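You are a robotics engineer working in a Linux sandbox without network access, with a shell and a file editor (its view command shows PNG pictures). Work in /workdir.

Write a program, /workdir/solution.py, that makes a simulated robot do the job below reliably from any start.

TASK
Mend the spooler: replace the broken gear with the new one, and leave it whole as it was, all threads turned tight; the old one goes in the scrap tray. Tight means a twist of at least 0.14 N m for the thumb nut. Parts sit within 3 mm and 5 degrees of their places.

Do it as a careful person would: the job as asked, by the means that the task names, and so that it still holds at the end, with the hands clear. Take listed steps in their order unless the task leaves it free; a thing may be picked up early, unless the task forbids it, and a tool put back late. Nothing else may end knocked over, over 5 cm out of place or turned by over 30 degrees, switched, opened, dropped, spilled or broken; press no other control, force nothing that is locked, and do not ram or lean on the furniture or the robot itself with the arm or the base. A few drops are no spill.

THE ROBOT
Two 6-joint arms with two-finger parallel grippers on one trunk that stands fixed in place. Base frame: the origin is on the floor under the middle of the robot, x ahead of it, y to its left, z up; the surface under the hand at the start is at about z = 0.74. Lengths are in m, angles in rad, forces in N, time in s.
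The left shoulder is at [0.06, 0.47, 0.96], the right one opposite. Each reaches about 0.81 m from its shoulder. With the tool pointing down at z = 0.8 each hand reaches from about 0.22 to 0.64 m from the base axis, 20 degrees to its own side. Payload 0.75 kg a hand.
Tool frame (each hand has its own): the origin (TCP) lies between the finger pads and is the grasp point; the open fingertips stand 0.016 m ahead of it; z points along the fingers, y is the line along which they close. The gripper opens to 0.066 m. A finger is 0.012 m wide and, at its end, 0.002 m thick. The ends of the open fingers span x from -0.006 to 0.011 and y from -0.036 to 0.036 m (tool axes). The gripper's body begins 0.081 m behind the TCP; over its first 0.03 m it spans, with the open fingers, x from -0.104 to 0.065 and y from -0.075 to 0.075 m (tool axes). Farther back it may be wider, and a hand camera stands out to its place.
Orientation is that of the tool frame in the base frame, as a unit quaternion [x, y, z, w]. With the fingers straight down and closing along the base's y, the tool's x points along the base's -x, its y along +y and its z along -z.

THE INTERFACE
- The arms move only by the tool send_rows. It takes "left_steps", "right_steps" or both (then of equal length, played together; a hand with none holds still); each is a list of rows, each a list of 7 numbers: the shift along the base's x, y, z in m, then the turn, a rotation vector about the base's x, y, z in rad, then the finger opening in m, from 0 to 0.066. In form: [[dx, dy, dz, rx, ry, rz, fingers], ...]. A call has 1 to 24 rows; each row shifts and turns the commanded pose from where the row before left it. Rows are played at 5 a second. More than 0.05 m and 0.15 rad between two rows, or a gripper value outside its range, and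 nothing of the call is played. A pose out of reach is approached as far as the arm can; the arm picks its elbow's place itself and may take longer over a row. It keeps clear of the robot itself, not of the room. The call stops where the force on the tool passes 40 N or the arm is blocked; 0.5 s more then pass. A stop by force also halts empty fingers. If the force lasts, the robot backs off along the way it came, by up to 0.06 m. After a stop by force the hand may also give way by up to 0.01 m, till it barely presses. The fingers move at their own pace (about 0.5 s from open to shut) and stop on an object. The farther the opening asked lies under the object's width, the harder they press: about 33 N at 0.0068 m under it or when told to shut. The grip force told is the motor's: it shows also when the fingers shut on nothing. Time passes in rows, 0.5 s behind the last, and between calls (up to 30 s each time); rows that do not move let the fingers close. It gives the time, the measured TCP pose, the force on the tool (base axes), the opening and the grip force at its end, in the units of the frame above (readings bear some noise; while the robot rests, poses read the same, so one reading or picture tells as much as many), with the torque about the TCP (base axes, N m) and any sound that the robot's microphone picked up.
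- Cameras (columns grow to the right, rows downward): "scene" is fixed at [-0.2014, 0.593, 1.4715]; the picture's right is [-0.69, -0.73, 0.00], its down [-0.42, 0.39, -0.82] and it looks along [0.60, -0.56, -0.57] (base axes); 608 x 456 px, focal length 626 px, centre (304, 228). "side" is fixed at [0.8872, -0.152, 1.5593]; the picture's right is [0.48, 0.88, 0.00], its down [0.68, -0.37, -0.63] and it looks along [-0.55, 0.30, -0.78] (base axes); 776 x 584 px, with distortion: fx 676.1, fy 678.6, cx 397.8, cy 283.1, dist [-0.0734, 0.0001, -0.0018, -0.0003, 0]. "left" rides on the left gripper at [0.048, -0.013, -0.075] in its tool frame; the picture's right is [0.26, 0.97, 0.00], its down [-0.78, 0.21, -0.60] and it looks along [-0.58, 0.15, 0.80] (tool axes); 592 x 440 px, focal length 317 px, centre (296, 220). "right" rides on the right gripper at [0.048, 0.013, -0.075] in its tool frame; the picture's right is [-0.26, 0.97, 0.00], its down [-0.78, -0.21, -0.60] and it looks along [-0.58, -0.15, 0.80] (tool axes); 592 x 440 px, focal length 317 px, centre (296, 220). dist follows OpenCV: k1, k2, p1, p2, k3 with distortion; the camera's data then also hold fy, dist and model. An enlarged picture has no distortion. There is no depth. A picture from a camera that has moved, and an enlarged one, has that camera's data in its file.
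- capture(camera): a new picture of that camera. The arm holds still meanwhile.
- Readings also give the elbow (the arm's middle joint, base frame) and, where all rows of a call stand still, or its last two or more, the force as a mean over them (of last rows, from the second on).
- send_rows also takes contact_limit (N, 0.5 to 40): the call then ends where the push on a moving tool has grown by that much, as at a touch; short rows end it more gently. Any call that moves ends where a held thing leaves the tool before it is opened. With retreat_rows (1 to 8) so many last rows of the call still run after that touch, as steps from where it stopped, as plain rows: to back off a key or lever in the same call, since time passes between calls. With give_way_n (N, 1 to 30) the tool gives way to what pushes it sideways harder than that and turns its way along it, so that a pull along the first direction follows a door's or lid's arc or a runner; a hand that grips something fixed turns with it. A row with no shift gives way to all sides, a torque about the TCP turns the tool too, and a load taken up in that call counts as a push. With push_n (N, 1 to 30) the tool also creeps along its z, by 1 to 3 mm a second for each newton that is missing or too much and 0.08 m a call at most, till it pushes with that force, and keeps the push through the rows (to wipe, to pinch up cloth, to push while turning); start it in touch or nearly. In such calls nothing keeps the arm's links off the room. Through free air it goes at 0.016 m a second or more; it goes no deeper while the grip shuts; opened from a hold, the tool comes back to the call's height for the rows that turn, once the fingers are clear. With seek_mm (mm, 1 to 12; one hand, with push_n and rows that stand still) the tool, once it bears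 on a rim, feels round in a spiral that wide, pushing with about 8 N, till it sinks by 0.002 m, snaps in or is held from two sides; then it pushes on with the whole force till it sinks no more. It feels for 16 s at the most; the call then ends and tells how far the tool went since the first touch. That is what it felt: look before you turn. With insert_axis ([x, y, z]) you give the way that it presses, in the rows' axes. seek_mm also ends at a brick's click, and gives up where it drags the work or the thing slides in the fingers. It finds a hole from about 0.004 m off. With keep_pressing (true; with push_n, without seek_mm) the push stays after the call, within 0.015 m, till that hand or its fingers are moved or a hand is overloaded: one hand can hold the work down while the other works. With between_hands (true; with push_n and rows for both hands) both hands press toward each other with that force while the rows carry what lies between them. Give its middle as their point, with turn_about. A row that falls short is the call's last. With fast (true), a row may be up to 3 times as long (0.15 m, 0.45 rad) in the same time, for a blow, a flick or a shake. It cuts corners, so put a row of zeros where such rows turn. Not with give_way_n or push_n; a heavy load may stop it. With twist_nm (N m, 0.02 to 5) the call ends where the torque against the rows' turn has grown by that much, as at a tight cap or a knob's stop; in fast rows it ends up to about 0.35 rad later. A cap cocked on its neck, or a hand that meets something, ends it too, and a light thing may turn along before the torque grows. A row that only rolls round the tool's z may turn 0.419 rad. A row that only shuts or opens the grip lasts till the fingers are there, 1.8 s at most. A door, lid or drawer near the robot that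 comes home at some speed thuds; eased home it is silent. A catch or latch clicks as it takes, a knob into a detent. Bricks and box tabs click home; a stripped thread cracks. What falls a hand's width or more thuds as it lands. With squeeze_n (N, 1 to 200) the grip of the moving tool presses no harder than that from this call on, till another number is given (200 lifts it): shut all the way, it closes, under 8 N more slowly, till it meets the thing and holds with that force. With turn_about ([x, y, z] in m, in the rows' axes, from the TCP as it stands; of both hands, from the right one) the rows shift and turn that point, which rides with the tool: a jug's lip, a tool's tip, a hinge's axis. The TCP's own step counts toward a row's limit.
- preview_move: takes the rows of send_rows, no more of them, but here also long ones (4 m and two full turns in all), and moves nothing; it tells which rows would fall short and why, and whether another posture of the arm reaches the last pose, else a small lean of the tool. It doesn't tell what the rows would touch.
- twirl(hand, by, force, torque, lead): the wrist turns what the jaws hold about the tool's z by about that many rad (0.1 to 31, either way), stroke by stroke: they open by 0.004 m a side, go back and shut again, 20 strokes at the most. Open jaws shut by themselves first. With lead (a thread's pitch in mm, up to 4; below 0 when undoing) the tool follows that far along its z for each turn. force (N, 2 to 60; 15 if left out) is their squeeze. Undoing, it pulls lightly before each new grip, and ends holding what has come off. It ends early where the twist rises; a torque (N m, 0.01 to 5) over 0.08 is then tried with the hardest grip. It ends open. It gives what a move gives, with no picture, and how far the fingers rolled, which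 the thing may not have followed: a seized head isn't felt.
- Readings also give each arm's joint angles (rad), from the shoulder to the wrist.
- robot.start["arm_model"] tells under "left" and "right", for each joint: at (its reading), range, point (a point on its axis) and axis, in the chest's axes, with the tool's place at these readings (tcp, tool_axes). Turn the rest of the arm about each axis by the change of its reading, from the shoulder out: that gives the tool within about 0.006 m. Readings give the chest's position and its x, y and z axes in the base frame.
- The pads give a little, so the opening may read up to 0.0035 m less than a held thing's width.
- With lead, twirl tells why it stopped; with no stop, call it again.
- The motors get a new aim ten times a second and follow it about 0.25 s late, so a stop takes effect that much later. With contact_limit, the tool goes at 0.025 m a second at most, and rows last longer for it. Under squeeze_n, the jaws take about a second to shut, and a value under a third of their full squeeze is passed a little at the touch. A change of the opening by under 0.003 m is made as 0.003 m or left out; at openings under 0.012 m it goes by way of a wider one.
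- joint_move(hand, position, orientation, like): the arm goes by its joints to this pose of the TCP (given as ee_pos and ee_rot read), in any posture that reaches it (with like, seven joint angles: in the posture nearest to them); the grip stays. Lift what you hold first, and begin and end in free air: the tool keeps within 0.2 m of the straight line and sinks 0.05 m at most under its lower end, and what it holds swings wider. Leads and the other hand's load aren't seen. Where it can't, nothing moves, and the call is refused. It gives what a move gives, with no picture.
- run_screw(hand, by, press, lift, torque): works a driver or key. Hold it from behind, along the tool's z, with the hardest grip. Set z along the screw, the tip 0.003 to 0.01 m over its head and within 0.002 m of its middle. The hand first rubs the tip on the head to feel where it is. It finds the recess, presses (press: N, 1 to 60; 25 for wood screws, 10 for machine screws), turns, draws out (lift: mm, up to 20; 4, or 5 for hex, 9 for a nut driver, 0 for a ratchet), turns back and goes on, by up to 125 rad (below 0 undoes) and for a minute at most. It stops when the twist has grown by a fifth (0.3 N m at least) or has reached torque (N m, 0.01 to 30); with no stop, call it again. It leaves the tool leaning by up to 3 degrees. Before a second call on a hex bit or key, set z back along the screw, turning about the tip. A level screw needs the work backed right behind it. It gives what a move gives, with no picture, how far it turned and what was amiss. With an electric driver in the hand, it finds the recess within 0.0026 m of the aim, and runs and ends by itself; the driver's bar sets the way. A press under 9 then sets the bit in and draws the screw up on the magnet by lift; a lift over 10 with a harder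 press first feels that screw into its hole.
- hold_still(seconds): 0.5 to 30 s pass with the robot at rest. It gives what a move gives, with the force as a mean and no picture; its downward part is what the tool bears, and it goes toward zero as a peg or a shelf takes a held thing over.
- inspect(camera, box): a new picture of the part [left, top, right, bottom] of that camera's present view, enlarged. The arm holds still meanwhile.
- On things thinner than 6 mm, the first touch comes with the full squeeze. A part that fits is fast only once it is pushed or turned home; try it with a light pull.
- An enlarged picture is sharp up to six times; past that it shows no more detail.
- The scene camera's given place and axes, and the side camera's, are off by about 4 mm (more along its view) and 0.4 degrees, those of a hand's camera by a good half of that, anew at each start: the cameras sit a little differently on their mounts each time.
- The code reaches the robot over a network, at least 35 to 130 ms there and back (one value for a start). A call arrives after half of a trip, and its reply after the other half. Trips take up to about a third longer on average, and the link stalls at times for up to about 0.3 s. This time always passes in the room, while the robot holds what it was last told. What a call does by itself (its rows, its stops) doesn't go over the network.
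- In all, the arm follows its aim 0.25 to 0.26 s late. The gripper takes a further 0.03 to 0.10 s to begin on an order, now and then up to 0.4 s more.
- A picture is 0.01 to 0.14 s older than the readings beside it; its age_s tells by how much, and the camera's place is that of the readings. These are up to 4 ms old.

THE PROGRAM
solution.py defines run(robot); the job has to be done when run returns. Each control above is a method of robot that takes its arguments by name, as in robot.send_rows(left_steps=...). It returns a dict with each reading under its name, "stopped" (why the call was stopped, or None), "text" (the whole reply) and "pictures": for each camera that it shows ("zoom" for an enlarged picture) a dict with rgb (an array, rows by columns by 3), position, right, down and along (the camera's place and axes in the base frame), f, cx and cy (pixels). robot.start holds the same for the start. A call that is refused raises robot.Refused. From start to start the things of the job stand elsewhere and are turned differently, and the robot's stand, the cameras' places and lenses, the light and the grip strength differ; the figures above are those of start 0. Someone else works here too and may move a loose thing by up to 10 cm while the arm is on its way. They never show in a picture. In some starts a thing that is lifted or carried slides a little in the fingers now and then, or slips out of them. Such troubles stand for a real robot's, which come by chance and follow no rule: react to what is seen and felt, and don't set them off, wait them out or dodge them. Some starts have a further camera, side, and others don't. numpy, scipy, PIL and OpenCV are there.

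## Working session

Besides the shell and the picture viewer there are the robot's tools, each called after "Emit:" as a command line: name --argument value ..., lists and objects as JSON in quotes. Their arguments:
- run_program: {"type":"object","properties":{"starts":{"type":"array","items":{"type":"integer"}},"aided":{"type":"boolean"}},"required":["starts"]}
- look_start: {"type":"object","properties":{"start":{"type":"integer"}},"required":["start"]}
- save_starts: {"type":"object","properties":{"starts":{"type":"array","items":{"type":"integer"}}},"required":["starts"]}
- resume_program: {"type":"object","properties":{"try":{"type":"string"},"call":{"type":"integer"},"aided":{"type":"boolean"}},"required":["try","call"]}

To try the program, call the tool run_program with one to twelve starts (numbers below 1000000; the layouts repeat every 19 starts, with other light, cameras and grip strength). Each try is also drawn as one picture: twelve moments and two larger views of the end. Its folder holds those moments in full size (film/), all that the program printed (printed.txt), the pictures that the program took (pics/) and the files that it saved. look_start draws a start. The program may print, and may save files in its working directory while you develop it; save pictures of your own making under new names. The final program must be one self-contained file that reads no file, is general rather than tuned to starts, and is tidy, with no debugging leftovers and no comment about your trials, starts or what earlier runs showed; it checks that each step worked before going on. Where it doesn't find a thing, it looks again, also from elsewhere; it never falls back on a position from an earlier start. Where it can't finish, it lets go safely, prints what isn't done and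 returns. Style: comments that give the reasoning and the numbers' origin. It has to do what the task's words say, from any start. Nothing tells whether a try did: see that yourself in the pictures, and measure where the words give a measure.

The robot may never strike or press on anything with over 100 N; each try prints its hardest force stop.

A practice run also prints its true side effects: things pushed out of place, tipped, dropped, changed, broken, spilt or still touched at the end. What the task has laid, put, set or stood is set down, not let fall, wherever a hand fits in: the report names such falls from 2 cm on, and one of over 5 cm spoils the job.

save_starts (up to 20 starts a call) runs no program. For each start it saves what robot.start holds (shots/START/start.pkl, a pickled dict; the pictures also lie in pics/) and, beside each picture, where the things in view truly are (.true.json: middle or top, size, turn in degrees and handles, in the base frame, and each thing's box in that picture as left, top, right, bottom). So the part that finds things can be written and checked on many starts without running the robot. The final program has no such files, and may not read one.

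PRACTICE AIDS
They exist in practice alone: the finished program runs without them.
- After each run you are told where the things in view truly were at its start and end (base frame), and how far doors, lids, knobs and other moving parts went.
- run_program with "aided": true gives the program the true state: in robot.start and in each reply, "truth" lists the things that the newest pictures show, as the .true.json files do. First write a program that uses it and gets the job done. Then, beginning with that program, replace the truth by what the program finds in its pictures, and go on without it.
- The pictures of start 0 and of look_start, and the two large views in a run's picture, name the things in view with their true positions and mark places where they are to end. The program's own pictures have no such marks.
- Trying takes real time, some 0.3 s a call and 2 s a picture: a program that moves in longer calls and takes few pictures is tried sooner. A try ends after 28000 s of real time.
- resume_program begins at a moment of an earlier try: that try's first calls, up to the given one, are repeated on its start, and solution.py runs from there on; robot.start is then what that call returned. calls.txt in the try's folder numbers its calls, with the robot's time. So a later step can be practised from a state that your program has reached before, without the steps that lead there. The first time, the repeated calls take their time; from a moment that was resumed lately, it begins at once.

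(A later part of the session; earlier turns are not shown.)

```bash
cd /workdir && cat src/f_bench.py src/g_plan.py
```

```text
# ---------------------------------------------------------------- what is known of the bench

# How far a thing may be from its noted pose: along and about x, y, z (mm, degrees).
HINGED = (0.15, 0.15, 0.15, 0.3, 0.3, 2)     # the two gears that stay
SEATED = (0.3, 0.3, 0.4, 0.6, 0.6, 1.5)      # a bore has about 0.3 mm of play
THREADED = (0.3, 0.3, 2, 0.6, 0.6, 1.5)
LYING = (15, 15, 0.3, 0.7, 0.7, 8)
FREE = (4, 4, 4, 4, 4, 6)
HELD = (2.5, 0.5, 2.5, 1, 5, 3)              # in the tool's axes: the pads fix y, and little else


def doubt_from(slack, axes):
    return doubt_of(np.multiply(slack[:3], MM), np.multiply(slack[3:], DEG), axes)


class Thing:
    """T is its pose in the bench frame, or None while it is lost or held."""

    def __init__(self, name, mesh, T=None, slack=SEATED, spacing=3 * MM):
        self.name, self.mesh, self.T, self.slack = name, mesh, T, slack
        self.dots = mesh.dots(spacing)
        self.middle = (mesh.low + mesh.high) / 2
        self.radius = norm(mesh.high - mesh.low) / 2
        self.last = T             # where it was last known to be
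        self.rest = np.eye(4)     # how it lies on the table
        self.period = 2 * np.pi   # the turn after which it looks the same; 0 for a round thing

    def turns(self):
        """Turns to try in a search: a step moves the rim by about 8 mm, or a third of a tooth."""
        count = max(3, int(self.period * self.radius / (8 * MM))) if self.period else 1
        return np.arange(count) * self.period / count


class Part(Thing):
    """A thing that is taken in hand. All figures in mm:
    hold     the point in it that lies between the pads, and depth how far down the fingers that is;
             the fingertips then stay 1 to 2 mm clear of what the part lies on
    width    what the gripper reads on it; opening is the width for coming and going
    engaged  over what height it sits on its pins or shaft"""

    def __init__(self, name, mesh, seat, hold, depth, width, opening, engaged, period=2 * np.pi,
                 headings=range(0, 360, 15), leans=(0, 6, 12, 18, 24, 30, -6, -12, -18, -24, -30), pad=3):
        super().__init__(name, mesh, seat)
        self.seat, self.period, self.hold = seat, period, np.multiply(hold, MM)
        self.width, self.opening, self.engaged = width * MM, opening * MM, engaged * MM
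        self.grip = None    # its pose in the tool frame while it is held
        # Tool poses in the part's frame. A fingertip is 10 mm wide and its middle lies 3 mm off
        # the tool's axis (pad); leaning lowers one of its corners, so the grip rises to match.
        self.grips = [facing(self.hold + 5 * MM * abs(np.sin(lean * DEG)) * UP, heading * DEG, lean * DEG)
                      @ shift(-pad * MM, 0, -depth * MM) for heading in headings for lean in leans]


class Bench:
    """The spooler's pose B, the things round it, and the hands' errors. A Kalman filter holds
    B and, for each hand, six joint offsets and a small rest that fades as the hand moves on."""

    REST = np.repeat([0.6 * MM, 0.2 * DEG], 3) ** 2

    def __init__(self, robot):
        self.robot = robot
        self.hands = [Hand(robot, "left"), Hand(robot, "right")]
        self.B = shift(z=0.74)
        self.P = np.zeros((30, 30))
        self.P[:6, :6] = np.diag(np.array([0.03, 0.03, 0.004, 0.1 * DEG, 0.1 * DEG, 5 * DEG]) ** 2)
        for hand, slot in zip(self.hands, (6, 18)):
            hand.joint_slots, hand.rest_slots = slice(slot, slot + 6), slice(slot + 6, slot + 12)
            hand.looked_from = hand.tool
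            # The task tells of 2 to 6 degrees at the fingertips, but only some millimetres.
            J = hand.chain.forward(hand.q)[1][:3]
            self.P[hand.joint_slots, hand.joint_slots] = np.linalg.inv(
                np.diag((np.array([1, 1, 1.5, 3, 3, 3]) * DEG) ** -2) + J.T @ J / (5 * MM) ** 2)
            self.P[hand.rest_slots, hand.rest_slots] = np.diag(self.REST)

        stubs = np.where(np.isin(np.arange(22), [20, 21, 0, 1, 9, 10, 11, 12, 13]), -1.3, 2.05)
        axle, as_gear = shift(z=16 * MM), dict(hold=(0, 0, 6), depth=12, width=42, opening=60, engaged=29)
        self.plate = Thing("spooler", plate(), np.eye(4))
        self.wheels = [Thing("crank gear", wheel(36, 10), shift(y=CRANK_Y * MM) @ axle, HINGED),
                       Thing("spindle gear", wheel(16, 8), shift(y=SPINDLE_Y * MM) @ axle, HINGED)]
        self.old = Part("broken gear", idler("grey", stubs), axle, **as_gear)
        self.new = Part("new gear", idler("orange"), axle, period=PITCH, **as_gear)
        self.cover = Part("cover", cover(), shift(z=30 * MM), (0, 14, 3), 14.2, 33, 50, 20, headings=(90, 270))
        # The nut is turned by rolling the tool, so it is held upright and on the tool's axis.
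        self.nut = Part("thumb nut", nut(), shift(z=36 * MM), (0, 0, 8.4), 10.6, 20, 36, 9, 0, leans=[0], pad=0)
        self.crank = Part("crank", crank(), shift(0, CRANK_Y * MM, 38 * MM), (0, 0, 12), 10, 21, 44, 12,
                          headings=(80, 90, 100, 260, 270, 280))
        self.cone = Part("cone", cone(), shift(0, SPINDLE_Y * MM, 38 * MM), (0, 0, 80), 8, 28.5, 50, 12, 0)
        # The crank's arm outweighs its hub: it tips over the hub's edge till the arm's end is down.
        self.crank.rest = shift(y=10.8 * MM) @ spin(x=-18.5 * DEG) @ shift(y=-10.8 * MM)
        self.tray = Thing("scrap tray", tray(), None, LYING, 4 * MM)
        self.leaflet = Thing("leaflet", leaflet(), None, LYING, 10 * MM)
        self.tray.period, self.new.T, self.new.last = np.pi, None, None
        self.things = [self.tray, self.new, self.old, self.cover, self.nut, self.crank, self.cone, *self.wheels]

    def place(self, thing):
        """A thing's pose in the base frame."""
        return self.B @ thing.T

    def placed(self, *without):
        """The things whose poses on the bench are known."""
        return [t for t in (self.plate, self.leaflet, *self.things) if t.T is not None and t not in without]

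    def assembly(self):
        """One mesh of the spooler's opaque parts, as far as it is put together."""
        return joined([t.mesh.moved(t.T) for t in self.placed() if t.slack in (SEATED, HINGED) and t.mesh.opaque])

    @staticmethod
    def own_fingers(hand):
        return [(fingers(hand.width) + knuckles(hand.width)).moved(inv(hand.mount))]

    @staticmethod
    def find_mount(hand):
        """Each camera sits a few mm off its told place; its own fingers show by how much."""
        view, T = hand.picture(), inv(hand.mount)
        guess = Guess(fingers(hand.width), inv(hand.told_mount), doubt_of(3 * MM, 0.3 * DEG), start=T)
        fit([view], [guess], [knuckles(hand.width).moved(T)], -T[:3, 2], (16, 8, 4, 2, 2))
        hand.mount = inv(guess.T)
        return guess.support > 0.5

    def expectation(self, hand):
        """How the filter's state nudges the spooler's pose in this hand's camera."""
        moved, rest = gap(hand.tool, hand.looked_from), hand.rest_slots
        keep = np.exp(-norm(moved[:3]) / 0.1 - norm(moved[3:]) / 0.8)
        hand.looked_from, hand.local = hand.tool, hand.local * keep
        self.P[rest] *= keep
        self.P[:, rest] *= keep
        self.P[rest, rest] += np.diag(self.REST) * (1 - 0.9 * keep ** 2)
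        H = np.zeros((6, 30))
        H[:, :6] = np.kron(np.eye(2), hand.camera[:3, :3].T)
        H[:, rest] = -H[:, :6] @ lever(self.B[:3, 3] - hand.tool[:3, 3])
        H[:, hand.joint_slots] = H[:, rest] @ hand.chain.forward(hand.q + hand.zero)[1]
        return H

    def learn(self, H, guess):
        S = H @ self.P @ H.T
        gain = self.P @ H.T @ np.linalg.inv(S)
        step = gain @ gap(guess.T, guess.prior)
        self.P -= gain @ (S - guess.covariance) @ gain.T
        self.B = nudged(self.B, step[:6])
        for hand in self.hands:
            hand.zero = hand.zero + step[hand.joint_slots]
            hand.local = hand.local + step[hand.rest_slots]

    def expected(self, hand, H):
        """A guess for each thing, in this hand's camera."""
        T0, tool = inv(hand.camera) @ self.B, inv(hand.mount)
        guesses = {self.plate: Guess(self.plate.mesh, T0, np.linalg.inv(H @ self.P @ H.T))}
        for thing in self.placed(self.plate, self.leaflet):
            guesses[thing] = Guess(thing.mesh, T0 @ thing.T, doubt_from(thing.slack, T0[:3, :3]), True)
        if hand.held:    # the pads centre it, and it pivots between them
            part = hand.held
            T = tool @ shift(y=-apply(part.grip, part.hold)[1]) @ part.grip
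            to_pads = lever(T[:3, :3] @ part.hold)
            guesses[part] = Guess(part.mesh, T, to_pads.T @ doubt_from(HELD, tool[:3, :3]) @ to_pads)
        return guesses

    def other_starts(self, hand, view, guesses, thing, around, reach):
        """Other poses to start a fit from, where this thing may be too far off for it to catch."""
        guess, up = guesses[thing], guesses[self.plate].prior[:3, 2]
        now = {t: g.T for t, g in guesses.items()}
        if thing is self.plate:
            T = search(view, self.assembly(), guess.prior, reach, around, up, np.array([-4, 0, 4]) * DEG)
            return [{t: T @ inv(guess.prior) @ g.prior if g.rides or g is guess else g.T for t, g in guesses.items()}]
        if thing is hand.held:
            pivot = shift(*apply(guess.prior, thing.hold)) @ pose(hand.mount[:3, :3].T)
            starts = [pivot @ spin(y=angle * DEG) @ inv(pivot) @ guess.prior for angle in (-14, 0, 14)]
        elif thing.slack in (LYING, FREE):
            starts = [guess.prior @ spin(z=k * PITCH / 3) for k in ((-1, 0, 1) if thing.period else [0])]
        else:
            return []
        around = around + [g.mesh.moved(g.T) for g in guesses.values() if g is not guess]
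        starts = [search(view, thing.mesh, T, reach, around, up) for T in starts]
        if thing is self.cover:    # its long edges fit wherever it is along its length
            starts += [guess.T @ shift(y=y * MM) for y in (-12, -8, -4, 4, 8, 12)]
        return [{**now, thing: T} for T in starts]

    def look(self, hand, focus=None, reach=0):
        """Take a picture, fit all that should show in it and learn from that. A small thing in
        focus is also taken enlarged; or, with reach, it is sought within that many pixels.
        Tells whether the thing in focus (else the spooler) was seen."""
        focus = focus or self.plate
        self.views = views = [hand.picture()]
        H = self.expectation(hand)
        expected = self.expected(hand, H)
        T0, around = expected[self.plate].T, self.own_fingers(hand)
        if self.leaflet.T is not None:
            around.append(self.leaflet.mesh.moved(T0 @ self.leaflet.T))
        middle = apply(expected[focus].T, focus.middle)
        if focus.radius < 0.04 and not reach and views[0].holds(views[0].project(middle)):
            half = np.array([1.35, 1]) * min(0.8 * focus.radius / middle[2] * views[0].f + 20, 180)
            centre = np.clip(views[0].project(middle), half, views[0].size - half)
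            views.append(hand.picture([int(v) for v in (*(centre - half), *(centre + half))]))

        def fitted(starts):
            trial = {t: Guess(g.mesh, g.prior, g.doubt, g.rides, starts.get(t)) for t, g in expected.items()}
            fit(views, list(trial.values()), around, T0[:3, 2], (10, 6, 4, 2, 2))
            return trial

        guesses = fitted({})
        for thing in dict.fromkeys([self.plate, focus]):
            doubtful = guesses[thing].shown > 60 and guesses[thing].support < (0.65 if thing is self.cover else 0.4)
            if doubtful or (reach and thing is focus):
                for starts in self.other_starts(hand, views[0], guesses, thing, around, max(reach, 30)):
                    guesses = max(guesses, fitted(starts), key=lambda fits: sum(g.count for g in fits.values()))
        self.guesses = guesses
        standing = [g for t, g in guesses.items() if t is not hand.held]
        if sum(g.count for g in standing) > 0.3 * sum(g.shown for g in standing):
            self.learn(H, guesses[self.plate])
        T0 = inv(hand.camera) @ self.B
        for thing, guess in guesses.items():
            if guess.seen and thing is hand.held:
                thing.grip = hand.mount @ guess.T
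            elif guess.seen and thing is not self.plate:    # take over what its place leaves loose
                loose = np.array(thing.slack) * [1, 1, 1, 1, 1, thing.period > 0] >= 2
                thing.T = thing.last = nudged(thing.T, gap(inv(T0) @ guess.T, thing.T) * loose)
            elif thing.slack == LYING and thing is not hand.held and guess.shown > 100 and guess.support < 0.15:
                thing.T = None    # it should have shown well: someone has moved it
        return guesses[focus].seen


# ---------------------------------------------------------------- choosing grips, places and ways

def bulk(width):
    """Boxes (low and high corners) that hold the +y half of the gripper, in the tool frame:
    four lengths of a finger, then the rail, the camera, the housing opposite it and the wrist."""
    finger = np.array([[(-4, 0, 10), (10, 4, 16.5)], [(-8, 0, 0), (12, 8, 10)],
                       [(-14, 0, -20), (16, 18, 0)], [(-22, 0, -70), (28, 32, -20)]]) * MM + (0, width / 2, 0)
    body = np.array([[(-35, 0, -100), (35, 77, -62)], [(30, 0, -100), (66, 25, -65)],
                     [(-106, 0, -150), (-30, 28, -85)], [(-45, 0, -230), (45, 45, -100)]]) * MM
    return np.r_[finger, body]


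def distance_to(boxes, points):
    points, boxes = np.float32(points), np.float32(boxes)
    outside = (np.maximum(np.maximum(low - points, points - high), 0) for low, high in boxes)
    return np.sqrt(min(np.einsum("ij,ij->i", d, d).min(initial=1) for d in outside))


def clearance(T, width, dots, part=None):
    """The least distance from these dots to the gripper at the pose T, and to the part it holds."""
    dots = apply(inv(T), dots)
    dots = dots[(abs(dots[:, :2]) < 0.14).all(1) & (dots[:, 2] < 0.13)]
    least = distance_to(bulk(width), np.c_[dots[:, 0], abs(dots[:, 1]), dots[:, 2]])
    if part:
        least = min(least, distance_to([(part.mesh.low, part.mesh.high)], apply(inv(part.grip), dots)))
    return least


def strain(hand, T):
    """A cost for tool poses: 1 for a lean of 15 degrees, and 1 for an arm that is 5 cm beyond its
    easy range. It rises steeply toward a straight elbow, where the arm is hard to steer.
    Other things being equal, the camera is to look away from the shoulder."""
    stretch = hand.stretch(T)
    cost = (np.maximum(abs(stretch - 0.41) - 0.11, 0) / 0.05) ** 2 + (np.maximum(stretch - 0.585, 0) / 0.007) ** 2
    cost += (1 + T[..., 2, 2]) / (1 - np.cos(15 * DEG))
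    cost += 0.2 * (1 + (unit(T[..., :2, 3] - hand.shoulder[:2]) * T[..., :2, 0]).sum(-1))
    return np.where(stretch < 0.608, cost, np.inf)


class Planner(Bench):
    # The robot keeps its hands out of this space over its own stand, as preview_move shows.
    STAND = block(60, -600, 600, 740, 826, "black").dots(10 * MM) + (0.113, 0, 0)

    def __init__(self, robot):
        super().__init__(robot)
        self.bare = None    # which cells of the chart are bare table
        self.active = None  # the hand that is out of its waiting place

    def obstacles(self, *without):
        return np.concatenate([self.STAND] + [apply(self.place(t), t.dots) for t in self.placed(*without)])

    @staticmethod
    def crowding(hand, T, width, dots):
        """A cost for coming within 12 mm of something that stands higher than the fingertips,
        and for a wrist at its limits."""
        least = clearance(T, width, dots[dots[:, 2] > apply(T, (3 * MM, 0, 16.5 * MM))[2] - 0.5 * MM])
        if least < 1.5 * MM:
            return np.inf
        q = hand.posture(T)
        if abs(q[5]) > 2.85 or abs(q[3]) > 1.1 or not 0.25 < q[4] < 2.1:
            return np.inf
        return (max(12 * MM - least, 0) / (5 * MM)) ** 2

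    def plan(self, part, targets, costs):
        """The easiest hand, grip and target (bench frame) for taking the part there, or None.
        Options are tried in the order of their cheap costs, till none can beat the best."""
        dots, holder = self.obstacles(part), [hand for hand in self.hands if hand.held is part]
        grips = [inv(part.grip)] if holder else part.grips
        options, taking = [], {}
        for hand in holder or self.hands:
            for k, grip in enumerate(grips):
                rough = costs + strain(hand, self.B @ targets @ grip)
                if not holder:
                    rough += strain(hand, self.place(part) @ grip) + 0.3 * (hand is not self.active)
                options += [(rough[j], hand, k, j) for j in np.argsort(rough)[:300 if holder else 24]]
        best, choice = np.inf, None
        for rough, hand, k, j in sorted(options, key=lambda option: option[0]):
            if rough > best - 0.2 or rough == np.inf:
                break
            if (hand, k) not in taking:
                taking[hand, k] = 0 if holder else self.crowding(hand, self.place(part) @ grips[k], part.opening, dots)
            cost = rough + taking[hand, k]
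            if cost < best:
                cost += self.crowding(hand, self.B @ targets[j] @ grips[k], part.opening, dots)
            if cost < best:
                best, choice = cost, (hand, grips[k], targets[j])
        return choice

    def parking(self, part, onward):
        """Poses on bare table for a part, and their costs. It is bound for the point onward."""
        def room(free):
            return cv2.distanceTransform(np.uint8(free), cv2.DIST_L2, 5) * Chart.CELL

        def cells(points):
            return np.rint(points[:, :2] / Chart.CELL).astype(int)

        untaken = np.ones_like(self.bare)
        for thing in self.placed(part, self.leaflet):
            taken = cells(apply(self.place(thing), thing.dots) - (*Chart.GRID[0, 0], 0))
            untaken[tuple(np.clip(taken, 0, np.subtract(untaken.shape, 1)).T)] = False
        spots = np.dstack([Chart.GRID, np.full(untaken.shape, self.B[2, 3])])[::4, ::4]
        # One and the same hand has to reach the spot and, later, the point onward.
        reach = np.min([sum((np.maximum(norm(p - hand.shoulder + 0.22 * UP) - 0.5, 0) / 0.05) ** 2
                            for p in (spots, onward)) for hand in self.hands], 0)
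        base = reach + 2 * norm(spots - onward) + np.maximum(0.28 - spots[..., 0], 0) / 0.02
        berth = 30 * MM + 0.9 * part.mesh.high[2]    # the gripper widens upward at about 45 degrees
        targets, costs = [], []
        for turn in np.array([0, 45, -45, 90, -90]) * DEG:
            lying, kernel = spin(z=turn) @ part.rest, np.zeros((61, 61), np.uint8)
            kernel[tuple(cells(apply(pose(self.B[:3, :3]) @ lying, part.dots)).T + 30)] = 1
            edge, near = (cv2.erode(room(free), kernel)[::4, ::4] for free in (self.bare, untaken))
            good = (edge > 15 * MM) & (near > 20 * MM)
            crowded = 6 * np.maximum(1 - near / berth, 0) ** 2 + 3 * np.maximum(1 - edge / 0.06, 0) ** 2
            targets += [shift(x, y) @ lying for x, y, _ in apply(inv(self.B), spots[good])]
            costs += list((base + crowded)[good] + 0.3 * abs(turn))
        return np.reshape(targets, (-1, 4, 4)), np.array(costs)

    def travel(self, hand, goal, width=None):
        """Up, across and down to the goal, no higher than needed to keep 15 mm clear."""
        if self.active not in (hand, None):
            self.withdraw(self.active)
        self.active = hand
        start, goal, dots = hand.tool, hand.within_reach(goal), self.obstacles()
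        wide = max(hand.width, width or 0)
        lowest = max(start[2, 3], goal[2, 3])
        for height in np.arange(lowest, max(lowest + 0.01, self.B[2, 3] + 0.34), 0.015):
            rise, over = (hand.within_reach(raised(T, height - T[2, 3])) for T in (start, goal))
            first, last = hand.angles(rise), hand.posture(over)
            count = int(max(abs(last - first).max() / 0.12, norm(gap(over, rise)[:3]) / 0.03)) + 1
            path = np.linspace(first, last, count + 1)
            poses = [hand.chain.forward(q + hand.zero)[0] for q in path]
            if all(T[2, 3] > height - 0.03 and clearance(T, wide, dots, hand.held) > 15 * MM for T in poses):
                break
        if height > start[2, 3] + 2 * MM:
            hand.go(rise, pace=0.02)
        hand.follow(path[1:], rest=1, width=width)
        if height > goal[2, 3] + 2 * MM:
            hand.go(goal, pace=0.015, rest=1)

    def withdraw(self, hand):
        """To the waiting place: before its own shoulder, where the other arm never comes."""
        self.active = hand
        self.travel(hand, facing(hand.shoulder * (1, 1, 0) + (0.2, 0, self.B[2, 3] + 0.28), 0))
        self.active = None

    def viewpoint(self, hand, point, distance, turn=0.0):
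        """A tool pose from which the point shows just above the fingertips in the picture."""
        heading = np.arctan2(*(point - hand.shoulder)[1::-1]) + turn
        for lean in np.arange(10, 61, 5) * DEG:
            T = facing(point, heading, lean) @ shift(x=0.15 * distance, z=-distance)
            if hand.stretch(T) < 0.58:
                break
        dots = self.obstacles()
        while clearance(T, OPEN, dots, hand.held) < 20 * MM:
            T = raised(T, 10 * MM)
        return T
```

```bash
cd /workdir && cat src/c_vision.py
```

```text
# ---------------------------------------------------------------- fitting a shape to a picture

# Brightness and two opponent colours; colour counts more, since shadows change brightness alone.
OPPONENT = np.array([[0.25, 0.35, 0.15], [1.0, -1.0, 0.0], [0.0, -1.0, 1.0]]).T
# The clear cover may be darker or lighter than what is behind it, but it is always greener, by
# about 6 grey levels. These RGB weights give zero for white and for the table, lit or shaded.
GREENNESS = 3 * np.linalg.solve(OPPONENT, (-0.575, 1, -0.425))


class View:
    """One picture. Poses in it are given in the camera's axes (right, down, along)."""

    def __init__(self, picture, enlarged=1.0):
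        self.rgb = picture["rgb"]
        self.blur = np.sqrt(enlarged)    # an edge's doubt in pixels, against a plain picture's
        self.f = picture["f"]
        self.centre = np.array([picture["cx"], picture["cy"]]) - 0.5
        self.size = np.array(self.rgb.shape[1::-1])
        axes = np.array([picture["right"], picture["down"], picture["along"]]).T
        self.camera = pose(Rotation.from_matrix(axes).as_matrix(), picture["position"])
        self.tones = self.rgb.astype(np.float32) @ OPPONENT.astype(np.float32)

    def project(self, points):
        return points[..., :2] / np.maximum(points[..., 2:], 1e-3) * self.f + self.centre

    def rays(self, pixels):
        flat = (np.asarray(pixels, float) - self.centre) / self.f
        return np.concatenate([flat, np.ones_like(flat[..., :1])], -1)

    def holds(self, pixels, margin=0):
        return ((pixels > margin) & (pixels < self.size - 1 - margin)).all(-1)


def sample(image, pixels):
    pixels = pixels.astype(np.float32)
    return cv2.remap(image, pixels[..., 0], pixels[..., 1], cv2.INTER_LINEAR,
                     borderMode=cv2.BORDER_REPLICATE)


def cast(view, meshes, pixels, up):
    """Depth, expected RGB and mesh number of the nearest face at each pixel; behind all lies
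    the table."""
    count, p = len(pixels), pixels.astype(np.float32)
    depth, owner = np.full(count, np.inf), np.full(count, -1)
    colour = np.tile(PAINT_RGB[PAINT_INDEX["table"]], (count, 1))
    for number in sorted(range(len(meshes) if count else 0), key=lambda k: not meshes[k].opaque):
        mesh = meshes[number]
        faces = np.flatnonzero(mesh.fronts & (mesh.quads[..., 2].min(1) > 2 * MM))
        corners = view.project(mesh.quads[faces]).astype(np.float32)
        low, high = corners.min(1), corners.max(1)
        near = ((high >= p.min(0)) & (low <= p.max(0))).all(1)
        if not near.any():
            continue
        faces, corners, low, high = faces[near], corners[near], low[near], high[near]
        some = np.flatnonzero(((p >= low.min(0)) & (p <= high.max(0))).all(1))
        x, y = p[some, :1], p[some, 1:]
        i, j = np.nonzero((x >= low[:, 0]) & (x <= high[:, 0]) & (y >= low[:, 1]) & (y <= high[:, 1]))
        i = some[i]
        a = corners[j] - p[i, None]
        b = np.roll(a, -1, axis=1)
        inside = (a[..., 0] * b[..., 1] - a[..., 1] * b[..., 0] <= 1e-3).all(1)
        i, j = i[inside], faces[j[inside]]
        reach = ((mesh.normals[j] * mesh.quads[j, 0]).sum(1)
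                 / np.minimum((mesh.normals[j] * view.rays(pixels[i])).sum(1), -1e-9))
        order = np.argsort(-reach)
        order = order[reach[order] < depth[i[order]]]
        i, j = i[order], j[order]
        if mesh.opaque:    # upright faces get about half the light of level ones
            light = 0.62 + 0.38 * np.clip(mesh.normals[j] @ up, -0.5, 1)
            depth[i], owner[i] = reach[order], number
            colour[i] = PAINT_RGB[mesh.paint[j]] * light[:, None]
        else:              # the cover lets through about half of the light, and adds some green
            colour[i] = 0.45 * colour[i] + (38, 54, 52)
    return depth, colour, owner


class Outline:
    """Points on the edges of a mesh that show in a view, each with the edge's direction and the
    contrast expected across it. around lists the other meshes in view; up is the world's up."""

    def __init__(self, view, mesh, T, around, up):
        self.view, self.glass = view, not mesh.opaque
        body = mesh.moved(T)
        front = body.fronts[body.sides]
        drawn = (front[:, 0] != front[:, 1]) | (front[:, 0] & body.sharp)
        edge = np.flatnonzero(drawn & (body.edges[..., 2].min(1) > 10 * MM))
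        ends = view.project(body.edges[edge])
        near = ((ends.max(1) > 0) & (ends.min(1) < view.size)).all(1)
        edge, length = edge[near], norm(ends[near, 1] - ends[near, 0])
        run = np.r_[0, np.cumsum(length)]
        marks = np.arange(0.5, run[-1], max(2.0 * view.blur, run[-1] / 1200))
        k = np.searchsorted(run, marks) - 1
        self.edge, self.part = edge[k], (marks - run[k]) / length[k]
        self.along = mesh.edges[self.edge, 1] - mesh.edges[self.edge, 0]
        self.points = mesh.edges[self.edge, 0] + self.part[:, None] * self.along
        self.contrast = np.zeros_like(self.points)
        self.keep(view.holds(self.placed(T)[1], 3))

        seen, pixels, across = self.placed(T)
        both = np.r_[pixels + 0.6 * across, pixels - 0.6 * across]
        depth, colour, owner = cast(view, [body, *around], both, up)
        step = np.subtract(*(colour @ OPPONENT).reshape(2, -1, 3))
        if self.glass:
            step = np.outer(step @ GREENNESS, unit(GREENNESS))
        self.contrast = unit(step) * (norm(GREENNESS) if self.glass else 1)
        nearer = depth.reshape(2, -1) < seen[:, 2] - 1.0 * MM - 2 * seen[:, 2] / view.f
        free = ~nearer.all(0) & ~(nearer & (owner.reshape(2, -1) > 0)).any(0)
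        self.keep(free & (norm(step) > 14))

    def keep(self, which):
        for name in ("edge", "part", "along", "points", "contrast"):
            setattr(self, name, getattr(self, name)[which])

    def placed(self, T):
        """The points in the camera's axes, their pixels and the edge normals in the picture."""
        seen = apply(T, self.points)
        pixels = self.view.project(seen)
        tangent = unit(self.view.project(seen + 1e-3 * self.along @ T[:3, :3].T) - pixels)
        return seen, pixels, np.c_[-tangent[:, 1], tangent[:, 0]]

    def search(self, T, reach):
        """Look across each edge for the three best steps of the expected contrast."""
        _, self.pixels, self.across = self.placed(T)
        offsets = np.arange(-reach - 2, reach + 2.1, 0.5)
        tangent = np.c_[self.across[:, 1], -self.across[:, 0]]
        lines = self.pixels[:, None] + offsets[:, None] * self.across[:, None]
        tones = sum(sample(self.view.tones, lines + s * tangent[:, None]) for s in (-1, 0, 1)) / 3
        tones = cv2.GaussianBlur(tones, (7, 1), 1.4)
        step = tones[:, 4:] - tones[:, :-4]
        score = (step * self.contrast[:, None]).sum(2)
        if self.glass:    # where it mirrors the ceiling it is bright instead of green
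            score = np.maximum(score, 0.4 * step[..., 0] * np.sign(self.contrast @ GREENNESS)[:, None])
        else:
            score -= 0.4 * np.sqrt(np.maximum((step ** 2).sum(2) - score ** 2, 0))
        left, mid, right = score[:, :-2], score[:, 1:-1], score[:, 2:]
        peaks = np.where((mid > left) & (mid >= right) & (mid > 4), mid, 0)
        best = np.argsort(-peaks, axis=1)[:, :3]
        left, mid, right, peaks = (np.take_along_axis(v, best, 1) for v in (left, mid, right, peaks))
        fine = 0.25 * (right - left) / np.maximum(2 * mid - left - right, 1e-6)
        self.found = offsets[3:-3][best] + np.clip(fine, -0.25, 0.25)
        self.strength = peaks ** 2 / (peaks ** 2 + 9.0 ** 2) * peaks / np.maximum(peaks[:, :1], 1e-6)

    def misses(self, T, spread):
        """For each point: pixels to the edge found, its weight, and how a nudge of T moves it."""
        seen = apply(T, self.points)
        moved = ((self.view.project(seen) - self.pixels) * self.across).sum(1)
        miss = self.found - moved[:, None]
        weight = self.strength / (1 + (miss / spread) ** 2) ** 2
        total = weight.sum(1)
        flat = (self.across * seen[:, :2]).sum(1) / seen[:, 2]
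        pull = np.c_[self.across, -flat] * self.view.f / seen[:, 2:]
        return ((weight * miss).sum(1) / np.maximum(total, 1e-9), np.minimum(total, 1),
                np.c_[pull, np.cross(seen - T[:3, 3], pull)])

    def best_shift(self, T, reach, blur):
        """The shift in pixels that lays most of the outline on edges, and how well it then fits."""
        _, pixels, across = self.placed(T)
        tones = cv2.GaussianBlur(self.view.tones, (0, 0), blur)
        slopes = np.dstack([cv2.Sobel(tones, -1, 1, 0), cv2.Sobel(tones, -1, 0, 1)]) * blur / 4
        slopes = np.pad(slopes, ((reach, reach), (reach, reach), (0, 0)))
        wanted = np.c_[self.contrast * across[:, :1], self.contrast * across[:, 1:]]
        stride, votes = max(1, int(blur)), 0
        chosen = np.flatnonzero(self.view.holds(pixels))[::max(1, len(pixels) // 300)]
        for (x, y), w in zip(np.rint(pixels[chosen]).astype(int), wanted[chosen].astype(np.float32)):
            patch = slopes[y:y + 2 * reach + 1:stride, x:x + 2 * reach + 1:stride]
            votes = votes + np.clip(patch @ w / 25, -0.3, 1)
        if not len(chosen):
            return np.zeros(2), 0.0
        row, column = np.unravel_index(np.argmax(votes), votes.shape)
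        return np.array([column, row]) * stride - reach, votes.max() / len(chosen)


class Guess:
    """A mesh at a pose in the camera's axes, where it is expected with the information matrix
    doubt. A guess that rides is expected to move along with the first guess of its fit.
    The fit leaves here the pose and its covariance, the number of outline points that should show
    (shown), that of those on edges (count), their share (support) and the verdict (seen)."""

    def __init__(self, mesh, T, doubt, rides=False, start=None):
        self.mesh, self.prior, self.doubt, self.rides = mesh, T, doubt, rides
        self.T = T if start is None else start
        self.outlines, self.traced = [], None

    def trace(self, views, around, up):
        self.traced = self.T
        outlines = [Outline(view, self.mesh, self.T, around, up) for view in views]
        self.outlines = [outline for outline in outlines if len(outline.points) > 5]

    def stale(self):
        return self.traced is None or abs(gap(self.T, self.traced) / np.repeat([MM, DEG], 3)).max() > 1


def lever(arm):
    """How a nudge about one point shows at another, arm away from it."""
    matrix = np.eye(6)
    matrix[:3, 3:] = np.cross(arm, np.eye(3))
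    return matrix


def fit(views, guesses, around, up, reaches=(6, 3, 2)):
    """Move the guesses till their outlines lie on the edges of the views, which share one camera
    pose. reaches tells for each round how many pixels away an edge is sought."""
    first, size = guesses[0], 6 * len(guesses)
    for reach in reaches:
        solids = [(guess, guess.mesh.moved(guess.T)) for guess in guesses]
        for guess in guesses:
            if guess.stale():
                guess.trace(views, around + [m for g, m in solids if g is not guess], up)
            for outline in guess.outlines:
                outline.search(guess.T, np.ceil(reach * outline.view.blur) + 1)
        for spread in np.geomspace(reach, max(reach / 3, 1.0), 5):
            information, pull = np.zeros((size, size)), np.zeros(size)
            for k, guess in enumerate(guesses):
                own, J, prior = slice(6 * k, 6 * k + 6), np.eye(6, size, 6 * k), guess.prior
                if guess.rides:
                    prior = first.T @ inv(first.prior) @ prior
                    J[:, :6] = -lever(prior[:3, 3] - first.T[:3, 3])
                information += J.T @ guess.doubt @ J
                pull += J.T @ guess.doubt @ gap(prior, guess.T)
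                for outline in guess.outlines:
                    miss, weight, J = outline.misses(guess.T, spread * outline.view.blur)
                    # Neighbouring points err alike, so each counts as if good to about 2 pixels.
                    weight = weight / (2 * spread * outline.view.blur) ** 2
                    information[own, own] += J.T @ (J * weight[:, None])
                    pull[own] += J.T @ (weight * miss)
            covariance = np.linalg.inv(information)
            for guess, step in zip(guesses, (covariance @ pull).reshape(-1, 6)):
                guess.T = nudged(guess.T, step)
    for k, guess in enumerate(guesses):
        hits = np.concatenate([[0]] + [o.misses(guess.T, 1.5 * o.view.blur)[1] for o in guess.outlines])
        guess.support, guess.count, guess.shown = hits.mean(), hits.sum(), len(hits) - 1
        guess.seen = guess.support > 0.3 and guess.count > 25
        guess.covariance = covariance[6 * k:6 * k + 6, 6 * k:6 * k + 6]


def doubt_of(metres, radians, axes=np.eye(3)):
    """An information matrix from standard deviations along and about the given axes."""
    both = np.kron(np.eye(2), axes)
    spread = np.r_[np.broadcast_to(metres, 3), np.broadcast_to(radians, 3)]
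    return both @ np.diag(spread ** -2.0) @ both.T


def search(view, mesh, T, reach, around, up, rolls=(0,), blur=2.0):
    """T turned about the camera so that the outline lies on edges, within reach pixels."""
    outline = Outline(view, mesh, T, around, up)
    if len(outline.points) < 20:
        return T
    middle = unit(apply(T, outline.points).mean(0))
    found = []
    for roll in rolls:
        rolled = pose(rot(middle * roll)) @ T
        offset, score = outline.best_shift(rolled, int(reach), blur)
        aim = unit(view.rays(view.project(middle) + offset))
        found.append((pose(swing(middle, aim)) @ rolled, score))
    return max(found, key=lambda f: f[1])[0]


# ---------------------------------------------------------------- finding a thing by its colours

def chroma(rgb):
    """Hue and saturation as a vector, shortened for vivid colours, and a little of the brightness."""
    rgb = np.asarray(rgb, np.float32) + 4
    total = rgb.sum(-1)
    r, g, b = np.moveaxis(rgb, -1, 0) / total
    hue = np.stack([0.866 * (r - b), g - (r + b) / 2], -1)
    return np.concatenate([hue / np.sqrt(norm(hue) + 0.03)[..., None], 0.1 * np.log(total)[..., None]], -1)


def silhouette(view, meshes, margin):
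    mask = np.zeros(view.rgb.shape[:2], np.uint8)
    for mesh in meshes:
        for corners in view.project(mesh.quads[mesh.fronts & (mesh.quads[..., 2].min(1) > 2 * MM)]):
            cv2.fillConvexPoly(mask, np.int32(np.clip(corners, -1e4, 1e4)), 1)
    return cv2.dilate(mask, np.ones((2 * margin + 1,) * 2)) > 0


def top_view(meshes):
    """Sample points of what shows from above, and of the table round it, with their colours."""
    lens = View({"rgb": np.zeros((1, 1, 3)), "f": 2000, "cx": 0.5, "cy": 0.5, "position": 2 * UP,
                 "right": (1, 0, 0), "down": (0, -1, 0), "along": -UP})    # a pixel is 1 mm
    meshes = [mesh.moved(inv(lens.camera)) for mesh in meshes]
    corners = lens.project(np.concatenate([mesh.quads.reshape(-1, 3) for mesh in meshes]))
    pixels = np.stack(np.meshgrid(*map(np.arange, corners.min(0) - 15, corners.max(0) + 15, (3, 3))), -1)
    depth, colour, _ = cast(lens, meshes, pixels.reshape(-1, 2), -UP)
    points = np.c_[pixels.reshape(-1, 2) * (MM, -MM), np.maximum(2 - depth, 0)]
    bare = (colour == PAINT_RGB[PAINT_INDEX["table"]]).all(1)
    away = 3 * cv2.distanceTransform(np.uint8(bare).reshape(pixels.shape[:2]), cv2.DIST_L2, 3).ravel()
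    pick = np.random.default_rng(0).permutation
    on, off = pick(np.flatnonzero(~bare))[:160], pick(np.flatnonzero((away > 5) & (away < 14)))[:80]
    return points[on], colour[on], points[off]


class Chart:
    """Several pictures of the table, laid on a grid over it. Each shot is a view, the camera's
    pose and the meshes, in the camera's axes, that hide something in it."""

    CELL = 4 * MM
    GRID = np.stack(np.meshgrid(np.arange(0.1, 0.8, CELL), np.arange(-0.56, 0.56, CELL), indexing="ij"), -1)
    TABLE = chroma(PAINT_RGB[PAINT_INDEX["table"]])

    def __init__(self, shots, level):
        self.level, self.shots, self.layers = level, [], {}
        for view, camera, hiding in shots:
            rgb = cv2.GaussianBlur(view.rgb, (3, 3), 0).astype(np.float32)
            shown = ~silhouette(view, hiding, 4)
            # White balance: most of what is bluish right before the robot is the table.
            near = (self.GRID[..., 0] < 0.6) & (abs(self.GRID[..., 1]) < 0.4)
            seen = sample(np.dstack([rgb, shown]), self.pixels(view, camera, 0))[near]
            inside = view.holds(self.pixels(view, camera, 0))[near]
            table = seen[inside & (seen[:, 3] > 0.9) & (seen[:, 2] > np.maximum(1.04 * seen[:, 0], 45)), :3]
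            if len(table) > 100:
                rgb *= PAINT_RGB[PAINT_INDEX["table"]] / np.median(table, 0)
                shown &= rgb.max(2) > 35    # the robot is black
                self.shots.append((view, camera, hiding, np.dstack([chroma(rgb), shown]).astype(np.float32)))

    def pixels(self, view, camera, height):
        points = np.dstack([self.GRID, np.full(self.GRID.shape[:2], self.level + height)])
        return view.project(apply(inv(camera), points))

    def likeness(self, colour, height, spread):
        """For each cell: 1 where it has this chroma, 0 where it is spread off or does not show."""
        if height not in self.layers:
            self.layers[height] = []
            for view, camera, _, image in self.shots:
                pixels = self.pixels(view, camera, height)
                layer = sample(image, pixels)
                # Steep views count most: less is hidden in them, and they are sharper.
                steep = (1 + (norm(self.GRID - camera[:2, 3]) / (camera[2, 3] - self.level)) ** 2) ** -2
                self.layers[height].append((layer[..., :3], (layer[..., 3] > 0.9) * view.holds(pixels) * steep))
        total, weight = np.zeros((2, *self.GRID.shape[:2]), np.float32)
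        for layer, shown in self.layers[height]:
            total += shown * np.maximum(1 - norm(layer - colour) / spread, -0.5)
            weight += shown
        return total / np.maximum(weight, 0.02)

    def bare(self):
        return self.likeness(self.TABLE, 0, 0.2) > 0.3

    def scan(self, pattern, turns):
        """For each turn of a top view: its score and pose at the likeliest place, the best first."""
        points, colours, around = pattern
        maps, terms, edge = {}, [], int(norm(around).max() / self.CELL) + 2
        for point, colour in zip(points, colours):
            key = (*np.rint(colour / 12), round(point[2] / 0.006) * 0.006)
            if key not in maps:
                spread = max(norm(chroma(colour) - self.TABLE), 0.08)
                maps[key] = np.pad(self.likeness(chroma(colour), key[3], spread), edge) / len(points)
            terms.append(key)
        bare = np.pad(self.likeness(self.TABLE, 0, 0.2), edge)
        maps["around"] = 0.5 * np.minimum(bare - 0.6, 0) / len(around)
        terms += ["around"] * len(around)
        found, (rows, columns) = [], self.GRID.shape[:2]
        for turn in turns:
            score = np.zeros((rows, columns), np.float32)
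            steps = np.rint(apply(spin(z=turn), np.r_[points, around])[:, :2] / self.CELL).astype(int) + edge
            for key, (i, j) in zip(terms, steps):
                score += maps[key][i:i + rows, j:j + columns]
            found.append((score.max(), shift(*self.GRID.reshape(-1, 2)[score.argmax()], self.level) @ spin(z=turn)))
        return sorted(found, key=lambda f: -f[0])

    def sharpness(self, mesh, T, reach):
        """How well the mesh's outline at about this pose lies on edges: 0 by chance, 0.3 if it is there."""
        scores, weights = [0], [10]
        for view, camera, hiding, _ in self.shots:
            S = inv(camera) @ T
            if view.holds(view.project(apply(S, (mesh.low + mesh.high) / 2))):
                outline = Outline(view, mesh, S, hiding, camera[2, :3])
                scores.append(outline.best_shift(S, reach, 1.5)[1] - 0.2)
                weights.append(len(outline.points))
        return np.average(scores, weights=weights)

    def find(self, mesh, turns, reach):
        """Colours propose poses, and edges choose among the best of them. Gives a score and the pose."""
        proposals = self.scan(top_view([mesh]), turns)[:12]
        return max(((score + self.sharpness(mesh, T, reach), T) for score, T in proposals), key=lambda f: f[0])
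```

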